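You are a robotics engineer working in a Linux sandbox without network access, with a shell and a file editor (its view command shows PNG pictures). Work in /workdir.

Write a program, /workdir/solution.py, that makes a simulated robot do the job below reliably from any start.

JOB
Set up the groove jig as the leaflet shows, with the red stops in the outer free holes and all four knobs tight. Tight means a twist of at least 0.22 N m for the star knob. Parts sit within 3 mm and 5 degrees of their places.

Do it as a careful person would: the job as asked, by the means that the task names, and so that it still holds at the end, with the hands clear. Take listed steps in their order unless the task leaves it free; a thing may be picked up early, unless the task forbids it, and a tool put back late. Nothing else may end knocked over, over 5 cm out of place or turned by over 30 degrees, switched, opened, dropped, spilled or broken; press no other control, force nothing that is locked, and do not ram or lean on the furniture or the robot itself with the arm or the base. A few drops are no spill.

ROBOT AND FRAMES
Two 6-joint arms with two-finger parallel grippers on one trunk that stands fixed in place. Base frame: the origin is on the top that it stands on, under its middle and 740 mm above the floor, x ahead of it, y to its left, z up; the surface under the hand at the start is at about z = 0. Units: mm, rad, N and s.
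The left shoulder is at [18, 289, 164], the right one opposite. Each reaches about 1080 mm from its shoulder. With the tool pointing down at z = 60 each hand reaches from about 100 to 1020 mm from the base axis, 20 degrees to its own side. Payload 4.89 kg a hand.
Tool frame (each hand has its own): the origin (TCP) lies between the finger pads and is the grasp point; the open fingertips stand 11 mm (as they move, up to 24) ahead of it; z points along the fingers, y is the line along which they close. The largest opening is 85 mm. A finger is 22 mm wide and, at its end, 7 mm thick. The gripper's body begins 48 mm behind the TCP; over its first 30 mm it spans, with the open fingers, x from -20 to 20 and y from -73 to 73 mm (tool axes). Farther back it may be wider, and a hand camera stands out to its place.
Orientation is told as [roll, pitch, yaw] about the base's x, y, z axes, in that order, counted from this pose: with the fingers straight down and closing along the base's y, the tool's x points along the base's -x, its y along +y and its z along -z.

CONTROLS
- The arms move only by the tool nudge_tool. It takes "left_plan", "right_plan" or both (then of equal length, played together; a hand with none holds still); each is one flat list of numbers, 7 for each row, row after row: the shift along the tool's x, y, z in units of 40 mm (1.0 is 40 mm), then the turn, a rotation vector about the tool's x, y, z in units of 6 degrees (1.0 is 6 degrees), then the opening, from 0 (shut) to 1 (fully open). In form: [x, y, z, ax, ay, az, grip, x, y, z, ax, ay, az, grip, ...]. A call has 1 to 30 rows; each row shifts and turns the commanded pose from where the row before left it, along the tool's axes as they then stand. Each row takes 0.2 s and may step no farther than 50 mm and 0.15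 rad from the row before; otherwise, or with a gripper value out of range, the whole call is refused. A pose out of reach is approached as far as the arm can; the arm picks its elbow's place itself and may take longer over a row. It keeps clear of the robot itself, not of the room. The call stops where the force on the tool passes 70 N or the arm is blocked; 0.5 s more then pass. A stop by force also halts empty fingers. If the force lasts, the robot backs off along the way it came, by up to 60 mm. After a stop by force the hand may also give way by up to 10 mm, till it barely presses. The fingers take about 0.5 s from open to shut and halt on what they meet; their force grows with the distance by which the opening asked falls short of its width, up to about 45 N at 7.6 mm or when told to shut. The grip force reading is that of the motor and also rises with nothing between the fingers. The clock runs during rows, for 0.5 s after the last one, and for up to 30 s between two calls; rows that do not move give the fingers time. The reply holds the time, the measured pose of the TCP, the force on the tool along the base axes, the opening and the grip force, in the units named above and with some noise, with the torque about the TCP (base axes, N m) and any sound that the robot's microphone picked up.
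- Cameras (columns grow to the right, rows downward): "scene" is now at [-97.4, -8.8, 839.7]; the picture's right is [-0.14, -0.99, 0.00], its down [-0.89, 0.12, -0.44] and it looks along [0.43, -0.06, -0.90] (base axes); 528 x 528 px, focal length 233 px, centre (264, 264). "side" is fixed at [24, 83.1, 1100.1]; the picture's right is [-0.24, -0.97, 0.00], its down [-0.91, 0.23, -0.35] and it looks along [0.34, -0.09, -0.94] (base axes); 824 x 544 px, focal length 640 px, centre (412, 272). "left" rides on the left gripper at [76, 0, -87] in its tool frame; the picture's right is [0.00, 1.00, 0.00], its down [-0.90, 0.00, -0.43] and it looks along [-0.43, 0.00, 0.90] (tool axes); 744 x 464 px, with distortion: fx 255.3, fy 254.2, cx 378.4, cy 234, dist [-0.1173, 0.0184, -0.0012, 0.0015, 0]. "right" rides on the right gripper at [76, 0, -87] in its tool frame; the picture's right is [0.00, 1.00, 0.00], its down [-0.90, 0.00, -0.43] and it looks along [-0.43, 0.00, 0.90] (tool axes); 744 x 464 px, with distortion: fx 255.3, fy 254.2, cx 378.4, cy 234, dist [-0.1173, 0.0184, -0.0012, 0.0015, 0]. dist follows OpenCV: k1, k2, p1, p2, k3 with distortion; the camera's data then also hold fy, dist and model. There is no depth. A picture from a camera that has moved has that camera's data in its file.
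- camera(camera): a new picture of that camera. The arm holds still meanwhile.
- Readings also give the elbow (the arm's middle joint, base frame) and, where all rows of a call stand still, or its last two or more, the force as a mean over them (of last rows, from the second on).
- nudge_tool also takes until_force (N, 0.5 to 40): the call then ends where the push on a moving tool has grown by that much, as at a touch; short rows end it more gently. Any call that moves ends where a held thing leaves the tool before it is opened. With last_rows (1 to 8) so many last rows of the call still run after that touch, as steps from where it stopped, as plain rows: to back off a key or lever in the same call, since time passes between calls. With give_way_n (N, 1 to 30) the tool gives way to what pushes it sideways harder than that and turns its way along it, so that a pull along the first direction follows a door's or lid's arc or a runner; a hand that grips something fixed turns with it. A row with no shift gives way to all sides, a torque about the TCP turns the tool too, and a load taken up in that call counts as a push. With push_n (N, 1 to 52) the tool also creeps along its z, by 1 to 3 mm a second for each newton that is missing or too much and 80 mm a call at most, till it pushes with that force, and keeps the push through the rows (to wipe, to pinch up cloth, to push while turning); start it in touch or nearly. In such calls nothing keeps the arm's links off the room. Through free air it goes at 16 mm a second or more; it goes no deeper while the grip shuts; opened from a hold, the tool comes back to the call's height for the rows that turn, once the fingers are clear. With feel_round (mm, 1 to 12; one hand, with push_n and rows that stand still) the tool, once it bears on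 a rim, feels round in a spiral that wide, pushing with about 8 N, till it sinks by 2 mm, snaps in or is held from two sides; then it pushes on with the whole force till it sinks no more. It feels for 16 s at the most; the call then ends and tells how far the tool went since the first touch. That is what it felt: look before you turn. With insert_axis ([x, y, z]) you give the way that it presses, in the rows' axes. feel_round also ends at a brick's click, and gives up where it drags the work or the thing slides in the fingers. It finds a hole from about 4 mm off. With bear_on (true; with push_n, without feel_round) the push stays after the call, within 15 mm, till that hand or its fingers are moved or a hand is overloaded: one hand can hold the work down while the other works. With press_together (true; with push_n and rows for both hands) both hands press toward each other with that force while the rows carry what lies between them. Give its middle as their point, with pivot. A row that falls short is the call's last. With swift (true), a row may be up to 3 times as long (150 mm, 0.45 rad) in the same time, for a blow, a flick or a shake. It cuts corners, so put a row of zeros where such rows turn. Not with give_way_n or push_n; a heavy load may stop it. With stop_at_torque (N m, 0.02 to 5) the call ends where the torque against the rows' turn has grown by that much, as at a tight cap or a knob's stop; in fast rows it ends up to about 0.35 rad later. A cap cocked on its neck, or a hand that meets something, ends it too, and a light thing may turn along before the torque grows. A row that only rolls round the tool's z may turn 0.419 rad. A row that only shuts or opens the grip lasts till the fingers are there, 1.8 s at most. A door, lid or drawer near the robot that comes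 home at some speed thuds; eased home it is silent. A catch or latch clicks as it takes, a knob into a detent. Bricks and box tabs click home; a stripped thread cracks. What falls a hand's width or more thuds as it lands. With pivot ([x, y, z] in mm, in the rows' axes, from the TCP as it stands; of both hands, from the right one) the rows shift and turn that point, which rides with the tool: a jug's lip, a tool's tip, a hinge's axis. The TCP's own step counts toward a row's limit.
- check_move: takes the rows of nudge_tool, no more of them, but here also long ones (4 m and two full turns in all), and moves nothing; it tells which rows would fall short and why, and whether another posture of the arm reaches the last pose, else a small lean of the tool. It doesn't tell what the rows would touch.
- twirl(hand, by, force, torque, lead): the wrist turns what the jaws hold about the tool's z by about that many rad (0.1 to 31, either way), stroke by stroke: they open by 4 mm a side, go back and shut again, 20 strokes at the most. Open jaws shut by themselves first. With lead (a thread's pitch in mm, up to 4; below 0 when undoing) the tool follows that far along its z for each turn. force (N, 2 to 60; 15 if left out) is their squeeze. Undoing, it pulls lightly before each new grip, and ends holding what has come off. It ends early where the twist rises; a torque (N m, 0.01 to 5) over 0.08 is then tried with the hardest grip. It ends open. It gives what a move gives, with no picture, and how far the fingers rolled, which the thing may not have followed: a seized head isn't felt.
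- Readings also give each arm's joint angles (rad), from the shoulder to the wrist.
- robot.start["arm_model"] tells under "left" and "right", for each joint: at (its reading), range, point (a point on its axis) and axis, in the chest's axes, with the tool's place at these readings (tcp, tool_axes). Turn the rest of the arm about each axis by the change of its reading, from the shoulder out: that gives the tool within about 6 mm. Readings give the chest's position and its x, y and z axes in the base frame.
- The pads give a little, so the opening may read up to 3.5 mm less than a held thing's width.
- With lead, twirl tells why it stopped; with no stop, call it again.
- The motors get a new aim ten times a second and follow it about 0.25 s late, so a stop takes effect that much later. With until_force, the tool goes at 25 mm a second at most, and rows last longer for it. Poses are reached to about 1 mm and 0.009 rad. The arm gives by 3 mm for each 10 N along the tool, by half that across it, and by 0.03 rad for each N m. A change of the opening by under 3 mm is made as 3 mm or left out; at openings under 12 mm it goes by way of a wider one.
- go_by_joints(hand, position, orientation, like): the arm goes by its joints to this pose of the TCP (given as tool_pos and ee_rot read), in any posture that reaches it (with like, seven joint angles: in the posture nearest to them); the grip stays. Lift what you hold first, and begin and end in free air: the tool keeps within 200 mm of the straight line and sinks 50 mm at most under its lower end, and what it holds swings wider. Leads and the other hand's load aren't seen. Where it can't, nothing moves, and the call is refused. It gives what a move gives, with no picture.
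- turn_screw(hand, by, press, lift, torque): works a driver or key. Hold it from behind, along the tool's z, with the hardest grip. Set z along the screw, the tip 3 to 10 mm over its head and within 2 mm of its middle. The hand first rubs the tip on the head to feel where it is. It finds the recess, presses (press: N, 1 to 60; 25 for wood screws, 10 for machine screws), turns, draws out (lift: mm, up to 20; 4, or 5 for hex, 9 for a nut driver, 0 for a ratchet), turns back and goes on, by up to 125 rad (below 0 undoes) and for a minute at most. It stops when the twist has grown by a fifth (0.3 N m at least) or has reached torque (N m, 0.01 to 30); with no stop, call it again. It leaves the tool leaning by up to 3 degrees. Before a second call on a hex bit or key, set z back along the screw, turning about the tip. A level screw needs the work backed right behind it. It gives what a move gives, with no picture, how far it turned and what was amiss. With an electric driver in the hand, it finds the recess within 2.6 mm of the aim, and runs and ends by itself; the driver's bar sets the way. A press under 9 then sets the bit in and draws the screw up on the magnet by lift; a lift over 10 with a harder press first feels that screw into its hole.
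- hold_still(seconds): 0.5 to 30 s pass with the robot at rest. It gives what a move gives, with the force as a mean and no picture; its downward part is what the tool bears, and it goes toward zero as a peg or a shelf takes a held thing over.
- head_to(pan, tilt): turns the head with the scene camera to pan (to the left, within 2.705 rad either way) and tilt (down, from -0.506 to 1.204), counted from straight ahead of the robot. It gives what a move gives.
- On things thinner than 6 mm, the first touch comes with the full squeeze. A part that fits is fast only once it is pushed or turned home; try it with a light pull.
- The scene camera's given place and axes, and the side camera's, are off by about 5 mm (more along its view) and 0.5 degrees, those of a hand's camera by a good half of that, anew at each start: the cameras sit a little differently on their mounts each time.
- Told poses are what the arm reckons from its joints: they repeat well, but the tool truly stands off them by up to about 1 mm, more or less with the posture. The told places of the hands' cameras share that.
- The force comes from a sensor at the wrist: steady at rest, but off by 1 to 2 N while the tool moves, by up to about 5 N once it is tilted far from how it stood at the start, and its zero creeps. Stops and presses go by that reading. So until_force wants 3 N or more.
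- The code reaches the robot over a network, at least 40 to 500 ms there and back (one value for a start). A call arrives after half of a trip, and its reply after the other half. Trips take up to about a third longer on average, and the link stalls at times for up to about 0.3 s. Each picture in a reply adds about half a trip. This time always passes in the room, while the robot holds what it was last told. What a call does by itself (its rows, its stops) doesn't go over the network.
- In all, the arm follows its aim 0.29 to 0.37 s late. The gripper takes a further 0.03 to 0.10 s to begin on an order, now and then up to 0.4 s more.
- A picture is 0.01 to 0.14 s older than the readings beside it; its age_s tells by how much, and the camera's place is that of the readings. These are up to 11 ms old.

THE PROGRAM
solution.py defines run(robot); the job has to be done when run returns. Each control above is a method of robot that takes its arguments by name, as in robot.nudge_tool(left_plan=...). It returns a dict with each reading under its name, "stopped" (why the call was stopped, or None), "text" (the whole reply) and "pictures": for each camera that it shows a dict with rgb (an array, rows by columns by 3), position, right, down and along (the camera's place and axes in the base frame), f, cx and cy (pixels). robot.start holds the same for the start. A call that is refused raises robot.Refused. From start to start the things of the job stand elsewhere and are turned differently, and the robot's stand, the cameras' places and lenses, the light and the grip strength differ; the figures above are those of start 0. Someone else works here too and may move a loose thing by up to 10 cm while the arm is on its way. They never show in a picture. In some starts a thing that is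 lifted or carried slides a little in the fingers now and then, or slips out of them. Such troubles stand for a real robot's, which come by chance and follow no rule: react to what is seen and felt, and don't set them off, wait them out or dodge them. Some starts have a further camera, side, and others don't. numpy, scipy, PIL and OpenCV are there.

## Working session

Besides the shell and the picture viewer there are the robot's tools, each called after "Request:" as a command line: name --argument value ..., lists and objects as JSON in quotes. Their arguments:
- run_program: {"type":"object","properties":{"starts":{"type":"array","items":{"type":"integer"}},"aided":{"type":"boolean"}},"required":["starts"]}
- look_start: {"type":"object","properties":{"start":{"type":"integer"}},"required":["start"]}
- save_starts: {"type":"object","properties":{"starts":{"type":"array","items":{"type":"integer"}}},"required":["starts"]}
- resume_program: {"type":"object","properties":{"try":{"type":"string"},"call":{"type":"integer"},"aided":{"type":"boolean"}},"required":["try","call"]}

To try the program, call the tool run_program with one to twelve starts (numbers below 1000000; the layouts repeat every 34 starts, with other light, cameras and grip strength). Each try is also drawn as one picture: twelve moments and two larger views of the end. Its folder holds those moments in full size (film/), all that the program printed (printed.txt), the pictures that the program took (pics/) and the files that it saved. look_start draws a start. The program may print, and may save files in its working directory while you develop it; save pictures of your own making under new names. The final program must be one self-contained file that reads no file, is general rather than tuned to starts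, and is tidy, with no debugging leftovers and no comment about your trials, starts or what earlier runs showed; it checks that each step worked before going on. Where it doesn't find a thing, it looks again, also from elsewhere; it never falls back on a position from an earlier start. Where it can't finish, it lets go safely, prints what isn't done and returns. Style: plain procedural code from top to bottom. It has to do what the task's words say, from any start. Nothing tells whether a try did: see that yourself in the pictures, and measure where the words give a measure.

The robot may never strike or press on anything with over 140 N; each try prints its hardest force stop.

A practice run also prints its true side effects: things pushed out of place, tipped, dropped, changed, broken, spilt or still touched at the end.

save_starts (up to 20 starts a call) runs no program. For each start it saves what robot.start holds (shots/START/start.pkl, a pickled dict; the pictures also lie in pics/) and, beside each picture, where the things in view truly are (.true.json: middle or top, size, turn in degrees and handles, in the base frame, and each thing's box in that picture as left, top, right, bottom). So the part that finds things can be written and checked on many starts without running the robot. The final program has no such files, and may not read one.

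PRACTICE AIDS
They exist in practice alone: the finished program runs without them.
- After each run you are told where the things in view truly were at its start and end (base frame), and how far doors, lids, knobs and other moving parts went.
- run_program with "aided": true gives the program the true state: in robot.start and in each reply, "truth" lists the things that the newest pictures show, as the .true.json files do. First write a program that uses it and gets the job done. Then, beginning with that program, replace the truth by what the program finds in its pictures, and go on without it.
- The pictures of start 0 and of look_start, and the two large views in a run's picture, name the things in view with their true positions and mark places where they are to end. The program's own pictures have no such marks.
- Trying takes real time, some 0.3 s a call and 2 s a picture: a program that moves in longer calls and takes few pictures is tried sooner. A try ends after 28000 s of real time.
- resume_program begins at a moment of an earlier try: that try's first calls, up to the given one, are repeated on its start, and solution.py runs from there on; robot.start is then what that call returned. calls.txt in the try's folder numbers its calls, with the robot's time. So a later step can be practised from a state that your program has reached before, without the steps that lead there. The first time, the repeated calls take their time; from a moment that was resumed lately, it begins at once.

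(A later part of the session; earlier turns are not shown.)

```bash
cd /workdir && cat src/f_find.py src/g_survey.py
```

```text
# ---------------------------------------------------------------- finding things

def ramp(value, low, high):
    return np.clip((value - low) / (high - low), 0, 1)


def likeness(view, kind):
    """Per pixel: how much it looks like the kind, how much its hue alone does, and its tone."""
    if kind not in view.likeness:
        view.likeness = {kind: np.dstack(rate_colour(view.log - view.bench, kind)).astype(np.float32)}
    return view.likeness[kind]


def rate_colour(colour, kind):
    light, red, blue = colour[..., 1], colour[..., 0] - colour[..., 1], colour[..., 2] - colour[..., 1]
    if kind in ("front", "leaflet", "knob"):
        red, blue = cv2.blur(red, (3, 3)), cv2.blur(blue, (3, 3))
        hue = ramp(np.abs(red - blue), 0.42, 0.3) * ramp(np.abs(red + 0.8 * blue), 0.16, 0.09)
        tone = -light if kind == "knob" else light
        return hue * ramp(tone - 0.2 * (kind == "knob"), -0.1, 0.2), hue, tone
    if kind == "plate":
        hue = ramp(red + 0.8 * blue, 0.04, 0.1) * ramp(red, 0.65, 0.5) * ramp(light, 0.1, -0.2)
    elif kind == "batten":
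        hue = ramp(red - blue, 0.24, 0.36) * ramp(blue, -0.7, -0.55) * ramp(red + blue, 0.13, 0.05)
    elif kind == "rail":
        hue = ramp(blue - red, 0.3, 0.7)
    elif kind == "stop":
        hue = ramp(red + 0.5 * blue, 0.35, 0.55)
    else:
        hue = ramp(-blue - red, 0.2, 0.45)
    return hue, hue, 0 * hue


def probes(kind):
    """Points round the part at its top and bottom: a little inside it, and a little outside."""
    length, width, height = SIZE[kind]
    if kind in ("pin", "knob"):
        rims = [circle(radius, 12) for radius in ((4, 13) if kind == "pin" else (9, 21))]
    else:
        share = np.array([(x, y) for x in np.linspace(-1, 1, 8) for y in (-1, 1)]
                         + [(x, y) for x in (-1, 1) for y in np.linspace(-1, 1, 4)])
        outward = np.where(np.arange(24)[:, None] < 16, (0, 1), (1, 0)) * np.sign(share)
        inner = share * (length / 2 - 4, width / 2 - 4)
        rims = [inner, inner + 9 * outward]
    low = PIN_SHAFT if kind == "pin" else 0
    inset = min(3, height / 2)
    levels = ((low + inset, height - inset), (low - 3, height + 3))
    return np.array([[np.c_[rim, np.full(len(rim), z)] for z in pair] for rim, pair in zip(rims, levels)])


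def screened(view, screens, masks=()):
    """The view, blocked behind the screening boxes and wherever it shows the masking ones."""
    camera = camera_pose(view)
    depth, masked = (box_depth(camera[:3, 3], view.rays @ camera[:3, :3].T, boxes).reshape(view.depth.shape)
                     for boxes in (screens, masks))
    depth = np.where(np.isfinite(masked), 0, np.minimum(view.depth, depth + 3))
    return SimpleNamespace(**{**vars(view), "depth": depth})


def colour_match(views, images, kind, poses):
    """For each pose: the evidence that the part is there, and how well what is seen of it agrees."""
    points = probes(kind)
    world = apply(poses, points.reshape(-1, 3))
    agreed, total = 0.0, 0.0
    for view, image in zip(views, images):
        spots = project(view, world)
        seen = in_sight(view, spots).reshape(len(poses), 4, -1).all(1)
        values = sample(image, spots).reshape(len(poses), *points.shape[:3], 3)
        inner, outer = values[:, 0].mean(1), values[:, 1]
        contrast = np.interp(inner[:, None, :, 2] - outer[..., 2], (0.08, 0.28, 1.0), (0, 0.85, 1.1))
        differs = np.maximum(1 - outer[..., 1], contrast).max(1)
        weight = np.minimum(330 / spots[:, 0, 2], 1.3) ** 2
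        agreed = agreed + weight * (seen * inner[..., 0] * differs).mean(1)
        total = total + weight * seen.mean(1)
    return agreed - 0.4 * total, agreed / (total + 0.1)


def changes(values):
    """Poses from rows of three shifts and a rotation vector."""
    poses = np.tile(np.eye(4), (len(values), 1, 1))
    poses[:, :3, :3], poses[:, :3, 3] = Rotation.from_rotvec(values[:, 3:]).as_matrix(), values[:, :3]
    return poses


def improve(views, images, kind, poses, vary, rounds=6, keep=60):
    """Keep the poses that match best and try ever smaller changes to them. Returns them, the best first."""
    scores = colour_match(views, images, kind, poses)[0]
    for scale in np.geomspace(1.2, 0.15, rounds):
        best = np.argsort(-scores)[:keep]
        trials = vary(np.repeat(poses[best], 8, 0), scale)
        poses = np.concatenate([poses[best], trials])
        scores = np.r_[scores[best], colour_match(views, images, kind, trials)[0]]
    return poses[np.argsort(-scores)[:keep]]


def moved_about(kind, poses, values):
    """The poses shifted and turned about the part's middle, by values in the base's axes."""
    centres = middle(kind, poses)
    steps = changes(values)
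    steps[:, :3, 3] += centres - (steps[:, :3, :3] @ centres[..., None])[..., 0]
    return steps @ poses


def varied(kind, propped=False):
    """A way to vary poses on the bench at random; for a part propped on something also in height and tilt."""
    length = max(SIZE[kind])

    def vary(poses, scale):
        values = state.random.normal(size=(len(poses), 6)) * (5, 5, 5 * propped, 0, 0, 20 / length) * scale
        along = poses[:, :3, 2 if kind == "pin" else 0]
        slide, roll, pitch = state.random.normal(size=(3, len(poses), 1)) * scale
        values[:, :2] += along[:, :2] * slide * length / 15
        values[:, 3:] += propped * (along * roll * 0.15 + np.cross(UP, along) * pitch * 10 / length)
        return moved_about(kind, poses, values)
    return vary


def resting_poses(kind):
    """The ways in which the part can lie on a level top at z = 0, the usual one first."""
    length, width, height = SIZE[kind]
    if kind == "pin":
        return [np.eye(4), shift(z=width / 2) @ turn(y=np.pi / 2), shift(z=height) @ turn(x=np.pi)]
    poses = [np.eye(4), shift(z=width / 2) @ turn(x=np.pi / 2), shift(z=height) @ turn(x=np.pi)]
    if kind == "stop":
        return poses + [shift(z=PEG_LENGTH)]
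    if kind == "knob":
        return poses + [shift(z=KNOB_HUB_RADIUS * np.sin(KNOB_KEEL)) @ turn(x=KNOB_KEEL)]
    return poses[:2] if kind == "batten" else poses[:1]


def support_height(points):
    """Height of the bench, the plate, the holder or a fitted part under each point."""
    height = np.zeros(points.shape[:-1])
    for pose, half in support_boxes():
        over = (np.abs(apply(inverse(pose), points))[..., :2] < half[:2]).all(-1)
        height = np.where(over, np.maximum(height, pose[2, 3] + half[2]), height)
    return height


def on_bench(points):
    local = apply(inverse(state.plate), points)
    return ((local[..., :2] > (BENCH_FRONT, SIDE_WALL)) & (local[..., :2] < (BACK_WALL, BENCH_LEFT))).all(-1)


def seed_poses(views, images, kind, near, reach, count=2400):
    """Random resting poses that put the part on pixels which look like it."""
    poses = []
    for view, image in zip(views, images):
        camera = camera_pose(view)
        rays = view.rays @ camera[:3, :3].T
        rays = rays / np.maximum(-rays[:, 2:], 0.1)
        points = camera[:3, 3] + rays * (camera[2, 3] - 20)
        like = image[2::4, 2::4, 0]
        chance = (np.maximum(like - cv2.blur(like, (15, 15)), 0) ** 2).ravel() * (
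            (view.depth.ravel() > np.linalg.norm(points - camera[:3, 3], axis=1) - 60) & (rays[:, 2] < -0.99)
            & (np.linalg.norm(points[:, :2] - near[:2], axis=1) < reach) & on_bench(points))
        if chance.sum() < 0.1:
            continue
        picks = state.random.choice(len(rays), count // len(views), p=chance / chance.sum())
        rests = np.array(resting_poses(kind))
        rests = rests[state.random.integers(-len(rests), len(rests), len(picks)).clip(0)]
        values = np.zeros((len(picks), 6))
        values[:, 5] = state.random.uniform(-np.pi, np.pi, len(picks))
        rests = changes(values) @ rests
        spot = np.zeros((len(picks), 1, 3)) + (0, 0, PIN_HEAD if kind == "pin" else SIZE[kind][2] / 2)
        spot[:, 0, 0] = state.random.uniform(-0.35, 0.35, len(picks)) * SIZE[kind][0] * (kind in HOLES)
        spot = apply(rests, spot)[:, 0]
        floor = support_height(camera[:3, 3] + rays[picks] * (camera[2, 3] - spot[:, 2:] - state.random.uniform(
            0, 45, (len(picks), 1))))
        rests[:, :3, 3] += camera[:3, 3] + rays[picks] * (camera[2, 3] - spot[:, 2] - floor)[:, None] - spot
        poses.append(rests)
    return np.concatenate(poses) if poses else None


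def fit_pose(views, kind, pose, spread, reaches=(6, 4, 2.5, 2.5), screens=()):
    """Fit the part's edges, moving it in the base's axes. Returns the pose, share and count."""
    def place(values, _=None):
        return moved_about(kind, pose[None], values[None])[0]

    values, share, count = fit_edges(views, kind, place, np.maximum(spread, 1e-6), reaches, screens)
    return place(values), share, count


def look_alikes(kind, pose):
    """Poses that its colour alone can't tell from this one."""
    def about(centre, turns):
        return [pose @ shift(z=centre) @ spin @ shift(z=-centre) for spin in turns]

    if kind in HOLES:
        level = np.pi / 2 * np.round(np.arctan2(*pose[2, 1:3]) / (np.pi / 2)) - np.arctan2(*pose[2, 1:3])
        rolls = (0,) if abs(level) < 0.01 else (level, 0, 0.25, -0.25)
        return about(SIZE[kind][2] / 2, [turn(x=roll + k * np.pi / 2) for roll in rolls
                                         for k in range(4 if kind == "stop" else 1)])
    if kind == "knob":
        centre = middle(kind, pose)
        poses = [turn(z=yaw) @ rest for rest in resting_poses(kind)
                 for yaw in (np.arange(4) * np.pi / 12 if abs(rest[2, 2]) > 0.9 else np.arange(14) * np.pi / 7)]
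        return [shift(*(centre - middle(kind, guess))[:2], max(centre[2] - 14, support_height(centre))) @ guess
                for guess in poses]
    if abs(pose[2, 2]) > 0.9:
        return about(PIN_HEAD, [np.eye(4), turn(x=np.pi)])
    head, heading = apply(pose, (0, 0, PIN_HEAD)), np.arctan2(pose[1, 2], pose[0, 2])
    return [pose] + [flat_pose(*head, heading + end + aside) @ turn(y=np.pi / 2 + rise) @ shift(z=-PIN_HEAD)
                     for end, aside, rise in product((0, np.pi), (-0.25, 0, 0.25), (-0.3, 0, 0.3, 0.6))]


def screens_for(thing=None):
    """The boxes that may hide a part, or would be mistaken for it."""
    return room_boxes() + [part_box("plate", state.plate), part_box("holder", holder_pose())] + [
        thing_box(known.kind, known.pose) for known in state.loose + state.fitted if known is not thing]


def blocked_views(views, kind, thing=None):
    """The views without what is hidden and without the known parts of this kind, but for thing."""
    twins = [thing_box(kind, known.pose, 3) for known in state.loose + state.fitted
             if known.kind == kind and known is not thing]
    return [screened(view, screens_for(thing), twins) for view in views]


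def rested(kind, pose):
    """The pose laid flat on what is under it, where it nearly lies so; else None."""
    centre = middle(kind, pose)
    for rest in resting_poses(kind):
        for spin in ([0] if kind in HOLES else np.arange(24) * np.pi / 12):
            for flip in (0, np.pi):
                guess = rest @ turn(z=spin + flip)
                between = pose[:3, :3] @ guess[:3, :3].T
                flat = turn(z=yaw_of(between)) @ guess
                flat = shift(*(centre - middle(kind, flat))[:2], support_height(centre)) @ flat
                if between[2, 2] > np.cos(0.06 if kind in HOLES else 0.14) and distance(flat, pose) < 4.5:
                    return flat
    return None


def peg_match(views, pose):
    """How well the pictures agree with where a stop's pegs would show as steel before its red body (0 at best)."""
    half = SIZE["stop"][2] / 2
    spots = apply(pose, [(x + along, y, z + half) for x in (-PEG_PITCH, PEG_PITCH) for along in (-1.5, 1.5)
                         for reach in (half + 2, half + 6) for y, z in circle(reach, 4)])
    body = [box(pose, (-75, -7, 2), (75, 7, 14))]
    votes = []
    for view in views:
        eye, pixels = camera_pose(view)[:3, 3], project(view, spots)
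        rays = unit(spots - eye)
        pegs = [box_depth(eye, rays, [box(pose, (x - r, -r, -PEG_LENGTH), (x + r, r, 0)) for x in (-PEG_PITCH, PEG_PITCH)])
                for r in (2.5, 4)]
        depth = box_depth(eye, rays, body)
        telling = in_sight(view, pixels) & np.isfinite(depth) & ((pegs[0] < depth) == (pegs[1] < depth))
        red = sample(likeness(view, "stop"), pixels[None])[0, :, 0]
        votes += list(np.where(pegs[0] < depth, 1 - red, red)[telling] - 1)
    return sum(votes) / 8


def shaft_match(views, pose, screens):
    """How much the pictures show the grey stripes of steel where a pin's shaft would be (-0.5 to 0.5)."""
    votes = []
    for view in views:
        eye = apply(inverse(pose), camera_pose(view)[:3, 3])
        facing = unit(eye * (1, 1, 0))
        points = chain(3 * UP, 21 * UP, 4) + facing * PIN_SHAFT_WIDTH / 2
        across = points[:, None] + np.linspace(-5, 5, 9)[:, None] * np.cross(facing, UP)
        colour = sample(view.log, project(view, apply(pose, across))) - view.bench
        steel = ramp(np.ptp(colour[:, 3:6].mean(1), axis=1), 0.3, 0.15) * ramp(np.ptp(colour[..., 1], axis=1), 0.08, 0.25)
        votes += list(steel[unhidden(view, "pin", pose, points, screens)] - 0.5)
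    return sum(votes) / max(len(votes), 4)


def settle(views, kind, pose, screens):
    """Fit a part that lies about there. Returns its pose, its edge share and count."""
    def merit(fit):
        pose, share, count = fit
        if kind == "stop":
            return share + count / 600 + 0.3 * peg_match(views, pose)
        return share + (0.25 * shaft_match(views, pose, screens) if kind == "pin" else 0)

    length = max(SIZE[kind])
    tip = 0.03 if kind != "knob" and rested(kind, pose) is not None else 0.08
    free = (4, 4, 4, tip, tip, 12 / length) if kind in HOLES else (4, 4, len(views), tip, tip, 0.2)
    best = max((fit_pose(views, kind, guess, free, screens=screens) for guess in look_alikes(kind, pose)), key=merit)
    if best[1] < 0.65:
        guesses = moved_about(kind, np.tile(best[0], (8, 1, 1)), state.random.normal(size=(8, 6)) * free * (
            0.3, 0.3, 0.3, 1, 1, 0.5))
        best = max([best] + [fit_pose(views, kind, guess, free, screens=screens) for guess in guesses], key=merit)
    loose = fit_pose(views, kind, best[0], free, (4, 2.5, 2.5), screens)
    flat = rested(kind, loose[0])
    if flat is None:
        return loose
    flat = fit_pose(views, kind, flat, (2, 2, 0.3, 0, 0, 5 / length), (3, 2.5), screens)
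    return flat if flat[1] > loose[1] - 0.12 else loose


def detect(views, kind, near=np.zeros(3), reach=2000.0, thing=None):
    """The best find of a part of this kind, leaving out those that are known (but for thing)."""
    screens, blocked = screens_for(thing), blocked_views(views, kind, thing)
    images = [likeness(view, kind) for view in views]
    best = None
    for attempt in range(4):
        poses = seed_poses(blocked, images, kind, near, reach)
        if poses is None:
            break
        propped = attempt % 2 and kind != "knob"
        poses = improve(blocked, images, kind, poses, varied(kind, propped), 20 if propped else 6)
        evidence, agreement = colour_match(blocked, images, kind, poses[:1])
        if evidence[0] < 0.1 or agreement[0] < 0.55:
            continue
        pose, share, count = settle(views, kind, poses[0], screens)
        agreement = colour_match(blocked, images, kind, pose[None])[1][0]
        if count >= 20 and agreement > 0.55 and share > (LEAST_SHARE[kind] if best is None else best.share):
            best = Thing(kind, pose, share)
            if share > 0.78:
                break
    return best


def missing(kind):
    known = state.loose + state.fitted + [held for held in state.held.values() if held]
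    return NEEDED[kind] - sum(thing.kind == kind for thing in known)


def note(thing):
    """Add a find to the loose parts, in place of any that would have to be inside it. Returns the find."""
    if thing:
        state.loose = [known for known in state.loose if known.kind != thing.kind
                       or clearance(known, [part_box(thing.kind, thing.pose)]) > -7] + [thing]
    return thing


def refresh(views):
    """Forget the loose parts that are no longer where they were, and add those newly seen."""
    for thing in list(state.loose):
        blocked = blocked_views(views, thing.kind, thing)
        images = [likeness(view, thing.kind) for view in views]
        evidence, agreement = colour_match(blocked, images, thing.kind, thing.pose[None])
        if evidence[0] < -0.05 and agreement[0] < 0.25:
            state.loose.remove(thing)
    for kind in NEEDED:
        for _ in range(missing(kind)):
            if not note(detect(views, kind)):
                break


# ---------------------------------------------------------------- getting to know the bench

def search_round(views, kind, pose, spread, screens=()):
    """Find a big thing that stands somewhere round that pose. Returns its pose and edge share."""
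    views = [screened(view, screens) for view in views]
    images = [likeness(view, kind) for view in views]
    values = state.random.uniform(-1, 1, (2000, 6)) * (spread[0], spread[1], 0, 0, 0, spread[2])
    poses = moved_about(kind, np.tile(pose, (len(values), 1, 1)), values)
    best = improve(views, images, kind, poses, varied(kind))[0]
    pose, share, count = fit_pose(views, kind, best, (5, 5, 3, 0.005, 0.005, 0.02), (8, 6, 4, 2.5), screens)
    level = inverse(flat_pose(0, 0, 0, yaw_of(best))) @ best
    level[:3, 3] = 0, 0, best[2, 3]
    return flat_pose(*pose[:2, 3], 0, yaw_of(pose)) @ level, share * (count > 30)


def locate_jig(views):
    """Find the base plate, and the leaflet behind it."""
    plate, share = search_round(views, "plate", shift(370, 0), (160, 260, 0.3))
    if share < 0.5:
        return False
    (x0, z0), (x1, z1) = LEAFLET_PROFILE[:2]
    panel = shift((x0 + x1) / 2, 0, z1 / 2) @ turn(z=-np.pi / 2) @ turn(x=np.arctan2(z1 - z0, x1 - x0))
    leaflet, share = search_round(views, "leaflet", plate @ shift(*LEAFLET_AT) @ panel, (70, 90, 0.2))
    if share < 0.3:
        return False
    state.plate, state.leaflet = plate, leaflet @ inverse(panel)
    return True


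def calibrate(hand, views):
    """Work out how the hand's camera truly sits, and where this arm finds the plate."""
    def place(values, view):
        return camera_pose(view) @ inverse(nudged(np.eye(4), values)) @ inverse(camera_pose(view)) @ (
            state.plate @ flat_pose(values[6], values[7], 0, values[8]))

    start, best = state.mount[hand], (0.0, None, None)
    for attempt in range(12):
        state.mount[hand] = nudged(start, state.random.normal(size=6) * (2, 2, 4, 0, 0, 0) * (attempt > 0))
        values, share, _ = fit_edges(views, "plate", place, (3, 3, 5, 0.01, 0.01, 0.01, 5, 5, 0.01),
                                     (12, 10, 6, 4, 2.5, 2.5), leaflet_boxes())
        if share > best[0]:
            best = share, nudged(state.mount[hand], values), state.plate @ flat_pose(values[6], values[7], 0, values[8])
        if share > 0.85:
            break
    if best[0] < 0.6:
        state.mount[hand] = start
        return False
    _, state.mount[hand], state.plate = best
    return True


def find_jig():
    """Look for the plate and the leaflet, from one place after another."""
    for hand in HANDS:
        move_straight(hand, shift(z=max(0, 345 - state.aim[hand][2, 3])) @ state.aim[hand])
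    for hand, x, y, height in (("left", 370, 20, 470), ("right", 370, -20, 470), ("left", 330, 120, 520),
                               ("right", 330, -120, 520)):
        if go_over(hand, (x, y, 0), height) and locate_jig([view := take_view(hand)]):
            return view
    raise Failure("the base plate and the leaflet were not found")


def calibration_views(hand):
    """Pictures of the plate with the hand turned and leaned in several ways."""
    views = []
    for x, z, roll, lean in ((-20, 120, -1.6, 0), (-60, 170, 0, 0.4), (0, 120, 0, -0.35), (-20, 120, 1.6, 0),
                             (-30, 150, 2.6, 0)):
        place = apply(state.plate, (x, 0, z))
        forward = wrist_axes(hand, place, -UP)[0]
        if travel(hand, tool_pose(place, roll + np.arctan2(forward[1], forward[0]) if roll else 0, lean)):
            views.append(take_view(hand))
    return views


def survey_spots(hand):
    x, y = state.plate[:2, 3]
    if hand == "left":
        return [(x + 90, y + 400), (220, y + 380)]
    return [(200, -130), (230, -400), (x + 80, y - 460), (x + 220, y - 380)]


def survey():
    """Find the jig, calibrate both hand cameras on it and look the bench over."""
    views = [find_jig()]
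    for hand in HANDS:
        if not any(calibrate(hand, calibration_views(hand)) for _ in range(2)):
            raise Failure(f"the {hand} camera could not be calibrated on the base plate")
        views += [take_view(hand) for spot in survey_spots(hand) if go_over(hand, (*spot, 0), 330)]
    plate = state.plate
    locate_jig(views)
    state.plate = plate
    refresh(views)
```

```bash
cd /workdir && cat src/h_grasp.py src/j_job.py
```

```text
# ---------------------------------------------------------------- choosing a grasp

def grasp_frames(kind):
    """Places to hold a part by: a frame in it, its width there, its height above that frame, and a cost."""
    length, width, height = SIZE[kind]
    if kind == "pin":
        return [(shift(z=z) @ turn(z=k * np.pi / 8), across, height - z, cost) for k in range(16)
                for z, across, cost in ((PIN_HEAD, width, 0), (33, width, 1), (9, PIN_SHAFT_WIDTH, 1))]
    if kind == "knob":
        return [(shift(z=18) @ turn(z=k * np.pi / 12), length if k % 4 else width, height - 18, 0.8 * (k % 4 > 0))
                for k in range(24)]
    sides = range(4) if kind in ("batten", "stop") else (0,)
    best_offset = -27 if kind in ("front", "stop") else 0
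    return [(shift(offset, 0, height / 2) @ turn(x=side * np.pi / 2) @ turn(z=flip), (width, height)[side % 2],
             (height, width)[side % 2] / 2, abs(offset * np.cos(flip) - best_offset) / 60)
            for side, flip, offset in product(sides, (0, np.pi), (0, 14, -14, 27, -27, 45, -45, 62, -62))
            if not (kind == "stop" and side % 2 and abs(offset) > 30)]


def make_grasps(kind):
    """Ways to hold a part: tool poses in its frame, the width between the pads, and a cost."""
    most = {"pin": 150, "knob": 180}.get(kind, 60)
    lean, depth = np.array(list(product(np.radians(range(-most, most + 1, 10)), (12, 9, 7, 5, 3, 1, -1, -3)))).T
    holds = np.array([tool_pose((0, 0, 0), 0, angle) @ shift(z=deep) for angle, deep in zip(lean, depth)])
    poses, widths, costs = [], [], []
    for frame, across, top, cost in grasp_frames(kind):
        bite = top + depth * np.abs(np.cos(lean)) + 11 * np.abs(np.sin(lean))
        poses.append(frame @ holds @ shift(z=-fingertip(across)))
        widths.append(np.full(len(holds), across))
        costs.append(cost + (12 - depth) / 20 + np.maximum(7.5 - bite, 0) ** 2 / 6)
    poses, widths, costs = map(np.concatenate, (poses, widths, costs))
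    return SimpleNamespace(poses=poses, widths=widths, costs=costs + (pin_costs(poses, widths) if kind == "pin" else 0))


def pin_costs(tools, widths):
    """The pads must reach past a pin's axis and bear on one part of it, and the camera should see its shaft."""
    along = tools[:, :3, 2]
    tips = tools[:, :3, 3] + along * fingertip(widths)[:, None]
    slant = np.hypot(along[:, 0], along[:, 1])
    past = dot(tips[:, :2], along[:, :2]) / np.maximum(slant, 1e-6) + 11 * np.abs(along[:, 2])
    unsafe = (past < 3.5) | ((widths == PIN_SHAFT_WIDTH) & (along[:, 2] < -0.4))
    hidden = unit(apply(tools, CAMERA_AT[None])[:, 0] - (0, 0, PIN_HEAD))[:, 2] > 0.92
    return np.where(unsafe, np.inf, np.maximum(6 - past, 0) / 5 + 1.5 * hidden * slant)


def tilt(poses):
    return np.arccos(np.clip(-poses[..., 2, 2], -1, 1))


def finger_clearance(kind, pose, tools, widths):
    """How far the fingertips' corners stay above the underside of the part's body."""
    centre, half = thing_box(kind, pose)
    lowest = centre[2, 3] - np.abs(centre[2, :3]) @ half if kind != "pin" or pose[2, 2] < 0.7 else pose[2, 3] + PIN_SHAFT
    if kind in HOLES:
        along = dot(tools[:, :3, 3] - centre[:3, 3], centre[:3, 0])
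        lowest = lowest + abs(centre[2, 0]) * half[0] + along * centre[2, 0]
    tips = tools[:, 2, 3] + tools[:, 2, 2] * fingertip(widths)
    return tips - 11 * np.abs(tools[:, 2, 0]) - (widths / 2 + 12) * np.abs(tools[:, 2, 1]) - lowest


def lean_costs(kind, pose, grasps, widths):
    """What it costs to have the part at that pose in these grasps: the tool should point well down."""
    tools = pose @ grasps
    usable = (finger_clearance(kind, pose, tools, widths) > 1.4) & (tilt(tools) < 1.1)
    return np.where(usable, 2 * tilt(tools) ** 2, np.inf)


def hand_room(tools, width, gap, boxes, part=()):
    """The room that the hand has on its way down to these poses, with its fingers open by gap a side."""
    spheres = gripper_spheres(width + 2 * gap)
    return np.min([tool_room(shift(z=3.5) @ tools, gripper_spheres(width), boxes)] + [
        tool_room(shift(z=height) @ tools, spheres, [*boxes, *part]) for height in (3.5, 16, 30)], 0)


def tightness(room):
    return np.where(room < 1.2, np.inf, np.maximum(4.5 - room, 0) / 3)


def reach_costs(hand, tools, rise, least_slack=0.0):
    """What it costs the arm to go down to these poses from that far above, and its slack there."""
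    gap, slack = np.min([arm_room(hand, shift(z=height) @ tools, rest_poses(other(hand))) for height in (0, rise)], 0)
    berth = np.minimum(gap, tool_room(tools, gripper_spheres(40), leaflet_boxes()))
    costs = tightness(gap - 4) + (30 - berth) / 50 + np.maximum(12 - slack, 0) / 20
    return np.where(slack < least_slack, np.inf, costs), slack


def placing_costs(hand, kind, tools, width, skip=None):
    room = hand_room(tools, width, RELEASE_GAP, room_boxes() + bench_boxes(skip))
    costs = tightness(room) + 0.06 * wrist_roll(hand, tools) ** 2
    if (usable := np.isfinite(costs)).any():
        costs[usable] += reach_costs(hand, tools[usable], HOVER[kind] + 10)[0]
    return costs


def hand_costs(hand, tools):
    """What speaks against these poses for this hand: its wrist's roll, the other hand's side, and failures there."""
    costs = 0.04 * wrist_roll(hand, tools) ** 2 + np.maximum(SIDE[hand] * tools[:, 1, 3], 0) / 300
    for failed_hand, failed, penalty in state.failed:
        if failed_hand == hand:
            costs += penalty * np.exp(-((tools - failed)[:, :3] ** 2 @ (3, 3, 3, 1 / 900)).sum(1))
    return costs


def allowed(hand, tool, slack):
    """Whether the arm gets to the pose; near its own base the controller is asked."""
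    if slack > 18 or abs(tool[1, 3] - state.shoulder[hand][1]) > 400 or can_reach(hand, tool):
        return True
    state.failed.append((hand, tool, 0.15))
    return False


def plan_pick(hand, thing, goals=None, extra=0.0):
    """The best grasp with which the hand can pick the thing up and set it down at one of the goals."""
    kind, grasps = thing.kind, state.grasps[thing.kind]
    tools = thing.pose @ grasps.poses
    costs = grasps.costs + extra + lean_costs(kind, thing.pose, grasps.poses, grasps.widths) + hand_costs(hand, tools)
    if goals is not None:
        leaning = np.array([lean_costs(kind, goal, grasps.poses, grasps.widths) for goal in goals])
        costs += leaning.min(0)
    order = np.flatnonzero(np.isfinite(costs))
    if len(order):
        gap, slack = arm_room(hand, tools[order])
        order = order[(gap > 5) & (slack > -15)]
    order = order[np.argsort(costs[order])]
    boxes, part = room_boxes() + bench_boxes(thing), [part_box(kind, thing.pose)] * (kind in HOLES)
    best, checks = None, 0
    while len(order) and checks < 30 and (best is None or costs[order[0]] < best.cost - 0.1):
        width = grasps.widths[order[0]]
        batch = order[grasps.widths[order] == width][:50]
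        order = order[~np.isin(order, batch)]
        options = [tightness(hand_room(tools[batch], width, gap, boxes, part)) + cost for gap, cost in PICK_GAPS]
        reaching, slack = reach_costs(hand, tools[batch], PICK_RISE, -15)
        total = costs[batch] + np.min(options, 0) + reaching
        if goals is not None and (usable := np.isfinite(total)).any():
            placed = (goals[:, None] @ grasps.poses[batch[usable]]).reshape(-1, 4, 4)
            placing, lean = placing_costs(hand, kind, placed, width, thing), leaning[:, batch[usable]]
            total[usable] += (placing.reshape(lean.shape) + lean).min(0) - lean.min(0)
        for index in np.argsort(total):
            if total[index] >= (best.cost if best else np.inf) or checks >= 30:
                break
            if allowed(hand, tools[batch[index]], slack[index]):
                best = SimpleNamespace(hand=hand, thing=thing, grasp=grasps.poses[batch[index]], width=width,
                                       gap=PICK_GAPS[np.argmin(options, 0)[index]][0], cost=total[index])
            else:
                checks += 1
    return best


def alike(kind, pose):
    """The pose, and those in which the part does just as well."""
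    count = 2 if kind in HOLES else 12
    return np.array([pose @ turn(z=2 * np.pi * k / count) for k in range(count)])


def best_pick(thing, goals=None, extra=0.0, hands=HANDS):
    picks = [pick for hand in hands if (pick := plan_pick(hand, thing, goals, extra))]
    return min(picks, key=lambda pick: pick.cost, default=None)


def fitting_costs(kind):
    """What rules a grasp out for fitting the part: a knob is held from straight above, by its flats."""
    grasps = state.grasps[kind]
    return np.where((kind == "knob") & ((tilt(grasps.poses) > 0.05) | (grasps.widths > SIZE[kind][1])), np.inf, 0)


def jig_zone():
    """The space that the jig takes up as it grows."""
    return box(state.plate, (-100, -180, 0), (100, 180, 120))


def leaflet_zone():
    """The space under the leaflet and behind it."""
    return box(state.leaflet, (-110, -230, -50), (300, 230, 100))


def base_boxes():
    return [box(shift(*shoulder), (-60, -60, -200), (60, 60, 0)) for shoulder in state.shoulder.values()]


def on_jig(thing):
    return clearance(thing, [jig_zone()]) < 0


def free_rests(thing):
    """Poses in which the part could lie on the bench with room all round it, the handiest first."""
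    kind, count = thing.kind, 1500
    rests = np.array(resting_poses(kind)[1::-1] if kind == "pin" else resting_poses(kind))
    choice = state.random.integers(len(rests), size=count)
    values = state.random.uniform((170, -600, 0, 0, 0, -np.pi), (650, 600, 0, 0, 0, np.pi), (count, 6))
    poses = changes(values) @ rests[choice]
    centres = middle(kind, poses)
    taken = room_boxes() + bench_boxes(thing)[1:] + [jig_zone(), leaflet_zone()]
    room = tool_room(poses, part_spheres(kind) + (0, 0, 0, 15), taken)
    reach = np.min([np.linalg.norm((centres - state.shoulder[hand])[:, :2], axis=1) for hand in HANDS], 0)
    costs = np.linalg.norm(centres - middle(kind, thing.pose), axis=1) + 8 * (30 - room) + 150 * choice
    usable = (room > 0) & (reach > 280) & on_bench(centres - (60, 0, 0)) & on_bench(centres + (0, 60, 0))
    return poses[usable][np.argsort(costs[usable])]


def plan_relay(thing, goals=None):
    """A pick and a free place on the bench to set the part down, from which it can be taken to a goal.

    A knob that lies on its head may also be set on its side, as the first half of turning it over.
    """
    hands = [hand for hand in HANDS if plan_pick(hand, thing)]
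    pose, kind = thing.pose, thing.kind
    for rest in free_rests(thing)[:40 * bool(hands)]:
        thing.pose = rest
        halfway = kind == "knob" and pose[2, 2] < -0.7 and abs(rest[2, 2]) < 0.1
        onward = goals is None or (halfway or best_pick(thing, goals, fitting_costs(kind)))
        thing.pose = pose
        if onward and (pick := best_pick(thing, alike(kind, rest), hands=hands)):
            return pick, rest
    return None


def meeting_poses(giver, given, taken):
    """Poses in mid-air for a part that one hand holds by the given grasp and the other one takes."""
    count, taker = 4000, other(giver)
    poses = np.tile(np.eye(4), (count, 1, 1))
    poses[:, :3, :3] = Rotation.from_quat(state.random.normal(size=(count, 4))).as_matrix()
    poses[:, :3, 3] = state.random.uniform((260, -200, 190), (440, 200, 380), (count, 3))
    costs = np.zeros(count)
    for hand, grasp in ((giver, given), (taker, taken), (taker, taken @ shift(z=-PICK_RISE))):
        tools = poses @ grasp
        clear = at_ease(hand, tools) & (tool_room(tools, gripper_spheres(40), room_boxes() + bench_boxes()) > 25)
        costs += np.where(clear, tilt(tools) ** 2 + 0.1 * wrist_roll(hand, tools) ** 2, np.inf)
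    return [poses[index] for index in np.argsort(costs)[:12] if np.isfinite(costs[index])
            and arms_gaps(taker, poses[index][None] @ taken, poses[index][None] @ given).min() > -25]


def plan_handover(thing, goals):
    """A pick for one hand, the grasp with which the other takes the part to a goal, and where they meet."""
    kind, grasps = thing.kind, state.grasps[thing.kind]
    guards = apply(grasps.poses, TOOL_GUARD[:, :3])
    lengthwise = guards[:, 3, 0] / 55
    costs = grasps.costs + fitting_costs(kind) + lean_costs(kind, goals[0], grasps.poses, grasps.widths)
    plans = []
    for giver, end in product(HANDS, (-1, 1)):
        order = np.argsort(costs - end * lengthwise)[:60]
        placed = (goals[:, None] @ grasps.poses[order]).reshape(-1, 4, 4)
        placing = placing_costs(other(giver), kind, placed, grasps.widths[order[0]], thing).reshape(len(goals), -1).min(0)
        take = order[np.argmin((costs - end * lengthwise)[order] + placing)]
        gaps = (point_gaps(guards, guards[take]) - TOOL_GUARD[:, 3] - TOOL_GUARD[:, 3:]).min((1, 2))
        pick = plan_pick(giver, thing, extra=np.maximum(15 - gaps, 0) / 10)
        if pick and np.isfinite(placing.min()):
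            plans.append((pick, SimpleNamespace(hand=other(giver), grasp=grasps.poses[take], width=grasps.widths[take])))
    for pick, take in sorted(plans, key=lambda plan: plan[0].cost):
        if meetings := meeting_poses(pick.hand, pick.grasp, take.grasp):
            return pick, take, meetings
    return None


def lies_under(thing):
    """Whether another loose part would be lifted along with this one."""
    spheres = part_spheres(thing.kind)
    rising = apply(thing.pose, spheres[:, :3]) + np.array([6, 18, 36])[:, None, None] * UP
    boxes = [part_box(known.kind, known.pose) for known in state.loose if known is not thing]
    return box_gap(boxes, rising, spheres[:, 3]).min() < -3


def drag_ways(thing):
    """Shifts over the bench that nothing blocks and after which the part can be grasped, the shortest first."""
    pose, spheres = thing.pose, part_spheres(thing.kind)
    level = (apply(pose, spheres[:, :3])[:, 2] - spheres[:, 3]).min() + 7
    beside = [(frame, half) for frame, half in room_boxes() + bench_boxes(thing) + base_boxes()
              if frame[2, 3] + np.abs(frame[2, :3]) @ half > level]
    for length in DRAG_LENGTHS:
        ways = np.array([shift(*way) for way in circle(length, 48)])
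        rooms = np.array([tool_room(np.array([pose, *straight(pose, way @ pose, 8)]), spheres, beside) for way in ways])
        ends = middle(thing.kind, ways @ pose)
        merit = rooms[:, -1] + np.minimum(box_gap(base_boxes(), ends[:, None], 0), 220) / 3
        usable = (rooms.min(1) > np.minimum(rooms[:, 0], 0) - 2) & on_bench(ends - (60, 0, 0))
        for way in ways[usable][np.argsort(-merit[usable])[:7:2]]:
            thing.pose = way @ pose
            pick = best_pick(thing)
            thing.pose = pose
            if pick and pick.cost < 2 + length / 50:
                yield way


def plan_drag(thing):
    """For a part that can't be grasped where it lies: a hand, its pose on the part's top, and a shift."""
    centre, half = thing_box(thing.kind, thing.pose)
    top = centre[:3, 3] + UP * half[np.abs(centre[2, :3]).argmax()]
    tools = np.array([tool_pose(top, k * np.pi / 6, lean) @ shift(10 * np.sign(lean), 0, -fingertip(0))
                      for lean in np.linspace(-1.2, 1.2, 13) for k in range(12)])
    boxes = room_boxes() + bench_boxes(thing)
    for way in drag_ways(thing):
        poses = np.concatenate([tools, shift(*way[:3, 3] / 2) @ tools, way @ tools])
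        cramped = tightness(tool_room(poses, gripper_spheres(0), boxes)) + tilt(poses) ** 2
        options = []
        for hand in HANDS:
            reaching, slack = reach_costs(hand, poses, PICK_RISE, -15)
            costs = (cramped + reaching).reshape(3, -1).mean(0) + hand_costs(hand, tools)
            options += [(cost, hand, tool, least) for cost, tool, least in zip(costs, tools, slack) if cost < np.inf]
        for _, hand, tool, slack in sorted(options, key=lambda option: option[0])[:10]:
            if allowed(hand, tool, slack):
                return SimpleNamespace(hand=hand, thing=thing, tool=tool, way=way)
    return None


# ---------------------------------------------------------------- the job

def job_steps():
    """The leaflet's steps in their order: each part's kind and its place on the plate."""
    plate, batten, front, rail = (SIZE[kind][2] for kind in ("plate", "batten", "front", "rail"))
    across = np.pi / 2
    return ([("batten", flat_pose(0, y, plate, 0)) for y in (150, -150)]
            + [("front", flat_pose(0, 0, plate, across))]
            + [("pin", flat_pose(x, y, plate + front - PIN_SHAFT, 0)) for x, y in PIN_HOLES]
            + [("rail", flat_pose(x, 0, plate + batten, across)) for x in (PEG_PITCH, -PEG_PITCH)]
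            + [("knob", flat_pose(x, y, plate + batten + rail, 0)) for x, y in STUDS]
            + [("stop", flat_pose(0, y, plate + batten + rail, 0)) for y in (92, -92)])


def look_closely(spot, height):
    """Two pictures of a spot, by whichever hand gets over it; none where neither does."""
    for hand in sorted(HANDS, key=lambda hand: SIDE[hand] * spot[1]):
        if go_over(hand, (*spot[:2], 0), height):
            return two_views(hand)
    return []


def bench_cells():
    """Points all over the bench at which a part could lie in the open."""
    cells = apply(state.plate, list(product(range(BENCH_FRONT + 20, BACK_WALL, 40),
                                            range(SIDE_WALL + 20, BENCH_LEFT, 40), [10])))
    cells[:, 2] += support_height(cells)
    return cells[box_gap(room_boxes() + base_boxes() + [leaflet_zone()], cells[:, None], 0) > -15]


def search(kind, looks):
    """Look where a part was lost, then wherever the bench has been seen least, until none of its kind is missing."""
    cells, spot = bench_cells(), state.search_at
    wanted = 1 / (1 + np.linalg.norm(cells - spot, axis=1) / 200) + (box_gap([jig_zone()], cells[:, None], 0) < 0)
    for look in range(looks):
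        known = list(state.loose)
        if views := look_closely(spot, 200 if look % 3 == 2 else 280):
            refresh(views)
        for view in views:
            pixels = project(view, cells)
            wanted *= 1 - 0.7 * in_sight(screened(view, screens_for()), pixels) * ramp(pixels[:, 2], 480, 300)
        for thing in [thing for thing in state.loose if thing not in known and thing.kind == kind]:
            if views := look_closely(middle(kind, thing.pose), 190):
                relocate(thing, views)
        if missing(kind) <= 0:
            return
        wanted[np.linalg.norm((cells - spot)[:, :2], axis=1) < 70] *= 0.4
        spot = cells[(np.exp(-(point_gaps(cells, cells) / 70) ** 2) @ wanted).argmax()]
        log('  next', spot.round(), wanted.sum().round(1))


def relay(plan):
    pick, rest = plan
    pick_up(pick)
    put_aside(pick.hand, alike(pick.thing.kind, rest))


def inspect_jig():
    """Look for parts that lie about on the jig, even if they are thought to be elsewhere."""
    if views := look_closely(state.plate[:3, 3], 280):
        refresh(views)
        for kind in NEEDED:
            if sum(thing.kind == kind for thing in state.fitted) < NEEDED[kind]:
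                note(detect(views, kind, state.plate[:3, 3], 220))


def clear_jig(kind):
    """Move loose parts of other kinds off the jig."""
    for thing in list(state.loose):
        if thing.kind != kind and thing in state.loose and on_jig(thing) and (plan := plan_relay(thing)):
            relay(plan)


def fetch(kind, goals):
    """Get a part of this kind into a hand so that it can be fitted at one of the goals. Returns that hand."""
    for attempt in range(5):
        if missing(kind) > 0:
            search(kind, 4 if any(thing.kind == kind for thing in state.loose) else 36)
        things = [thing for thing in state.loose if thing.kind == kind]
        if not things:
            raise Failure(f"no {kind} was found")
        things = [thing for thing in things if not lies_under(thing)] or things
        things = [thing for thing in things if on_jig(thing)] or things
        picks = [pick for thing in things if (pick := best_pick(thing, goals, fitting_costs(kind)))]
        if picks:
            pick = min(picks, key=lambda pick: pick.cost)
            pick_up(pick)
            return pick.hand
        thing = things[state.random.integers(len(things))]
        if plan := plan_relay(thing, goals):
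            relay(plan)
        elif plan := plan_handover(thing, goals):
            pick, take, meetings = plan
            pick_up(pick)
            hand_over(pick.hand, take, meetings)
            return take.hand
        elif attempt % 2 and (plan := plan_drag(thing)):
            drag(plan)
        else:
            state.loose.remove(thing)
            state.search_at = middle(kind, thing.pose)
    raise Setback(f"no way was found to take hold of a {kind}")


def do_step(kind, place):
    deadline = state.reply["time_s"] + STEP_PATIENCE
    for _ in range(14):
        try:
            clear_jig(kind)
            insert(fetch(kind, alike(kind, state.plate @ place)), place)
            return
        except Setback as setback:
            print(f"Trying again: {setback}.")
            empty_hands()
            if isinstance(setback, Misfit):
                inspect_jig()
        if state.reply["time_s"] > deadline:
            break
    raise Failure(f"the {kind} could not be fitted")


def begin(robot):
    state.robot, state.reply = robot, robot.start
    state.shoulder = {hand: np.array([60.0, -420 * SIDE[hand], 164]) for hand in HANDS}
    state.aim = {hand: measured_pose(hand) for hand in HANDS}
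    state.grip = {hand: measured_opening(hand) for hand in HANDS}
    state.held = {hand: None for hand in HANDS}
    state.mount = {hand: np.eye(4) for hand in HANDS}
    state.bench_colours = {hand: [] for hand in HANDS}
    state.plate, state.leaflet, state.search_at = None, None, np.array([300.0, 0, 0])
    state.loose, state.fitted, state.failed = [], [], []
    state.shapes, state.grasps = make_shapes(), {kind: make_grasps(kind) for kind in NEEDED}
    state.random = np.random.default_rng(0)


def withdraw():
    """Take both hands away from the jig."""
    for hand in HANDS:
        any(travel(hand, pose) for pose in rest_poses(hand))


def run(robot):
    begin(robot)
    steps = job_steps()
    try:
        survey()
        for kind, place in steps:
            do_step(kind, place)
        print("The jig is set up, with all four knobs tight.")
    except (Failure, robot.Refused) as failure:
        empty_hands()
        left = ", ".join(kind for kind, _ in steps[len(state.fitted):])
        print(f"Stopped: {failure}. Not fitted: {left}.")
    withdraw()
```

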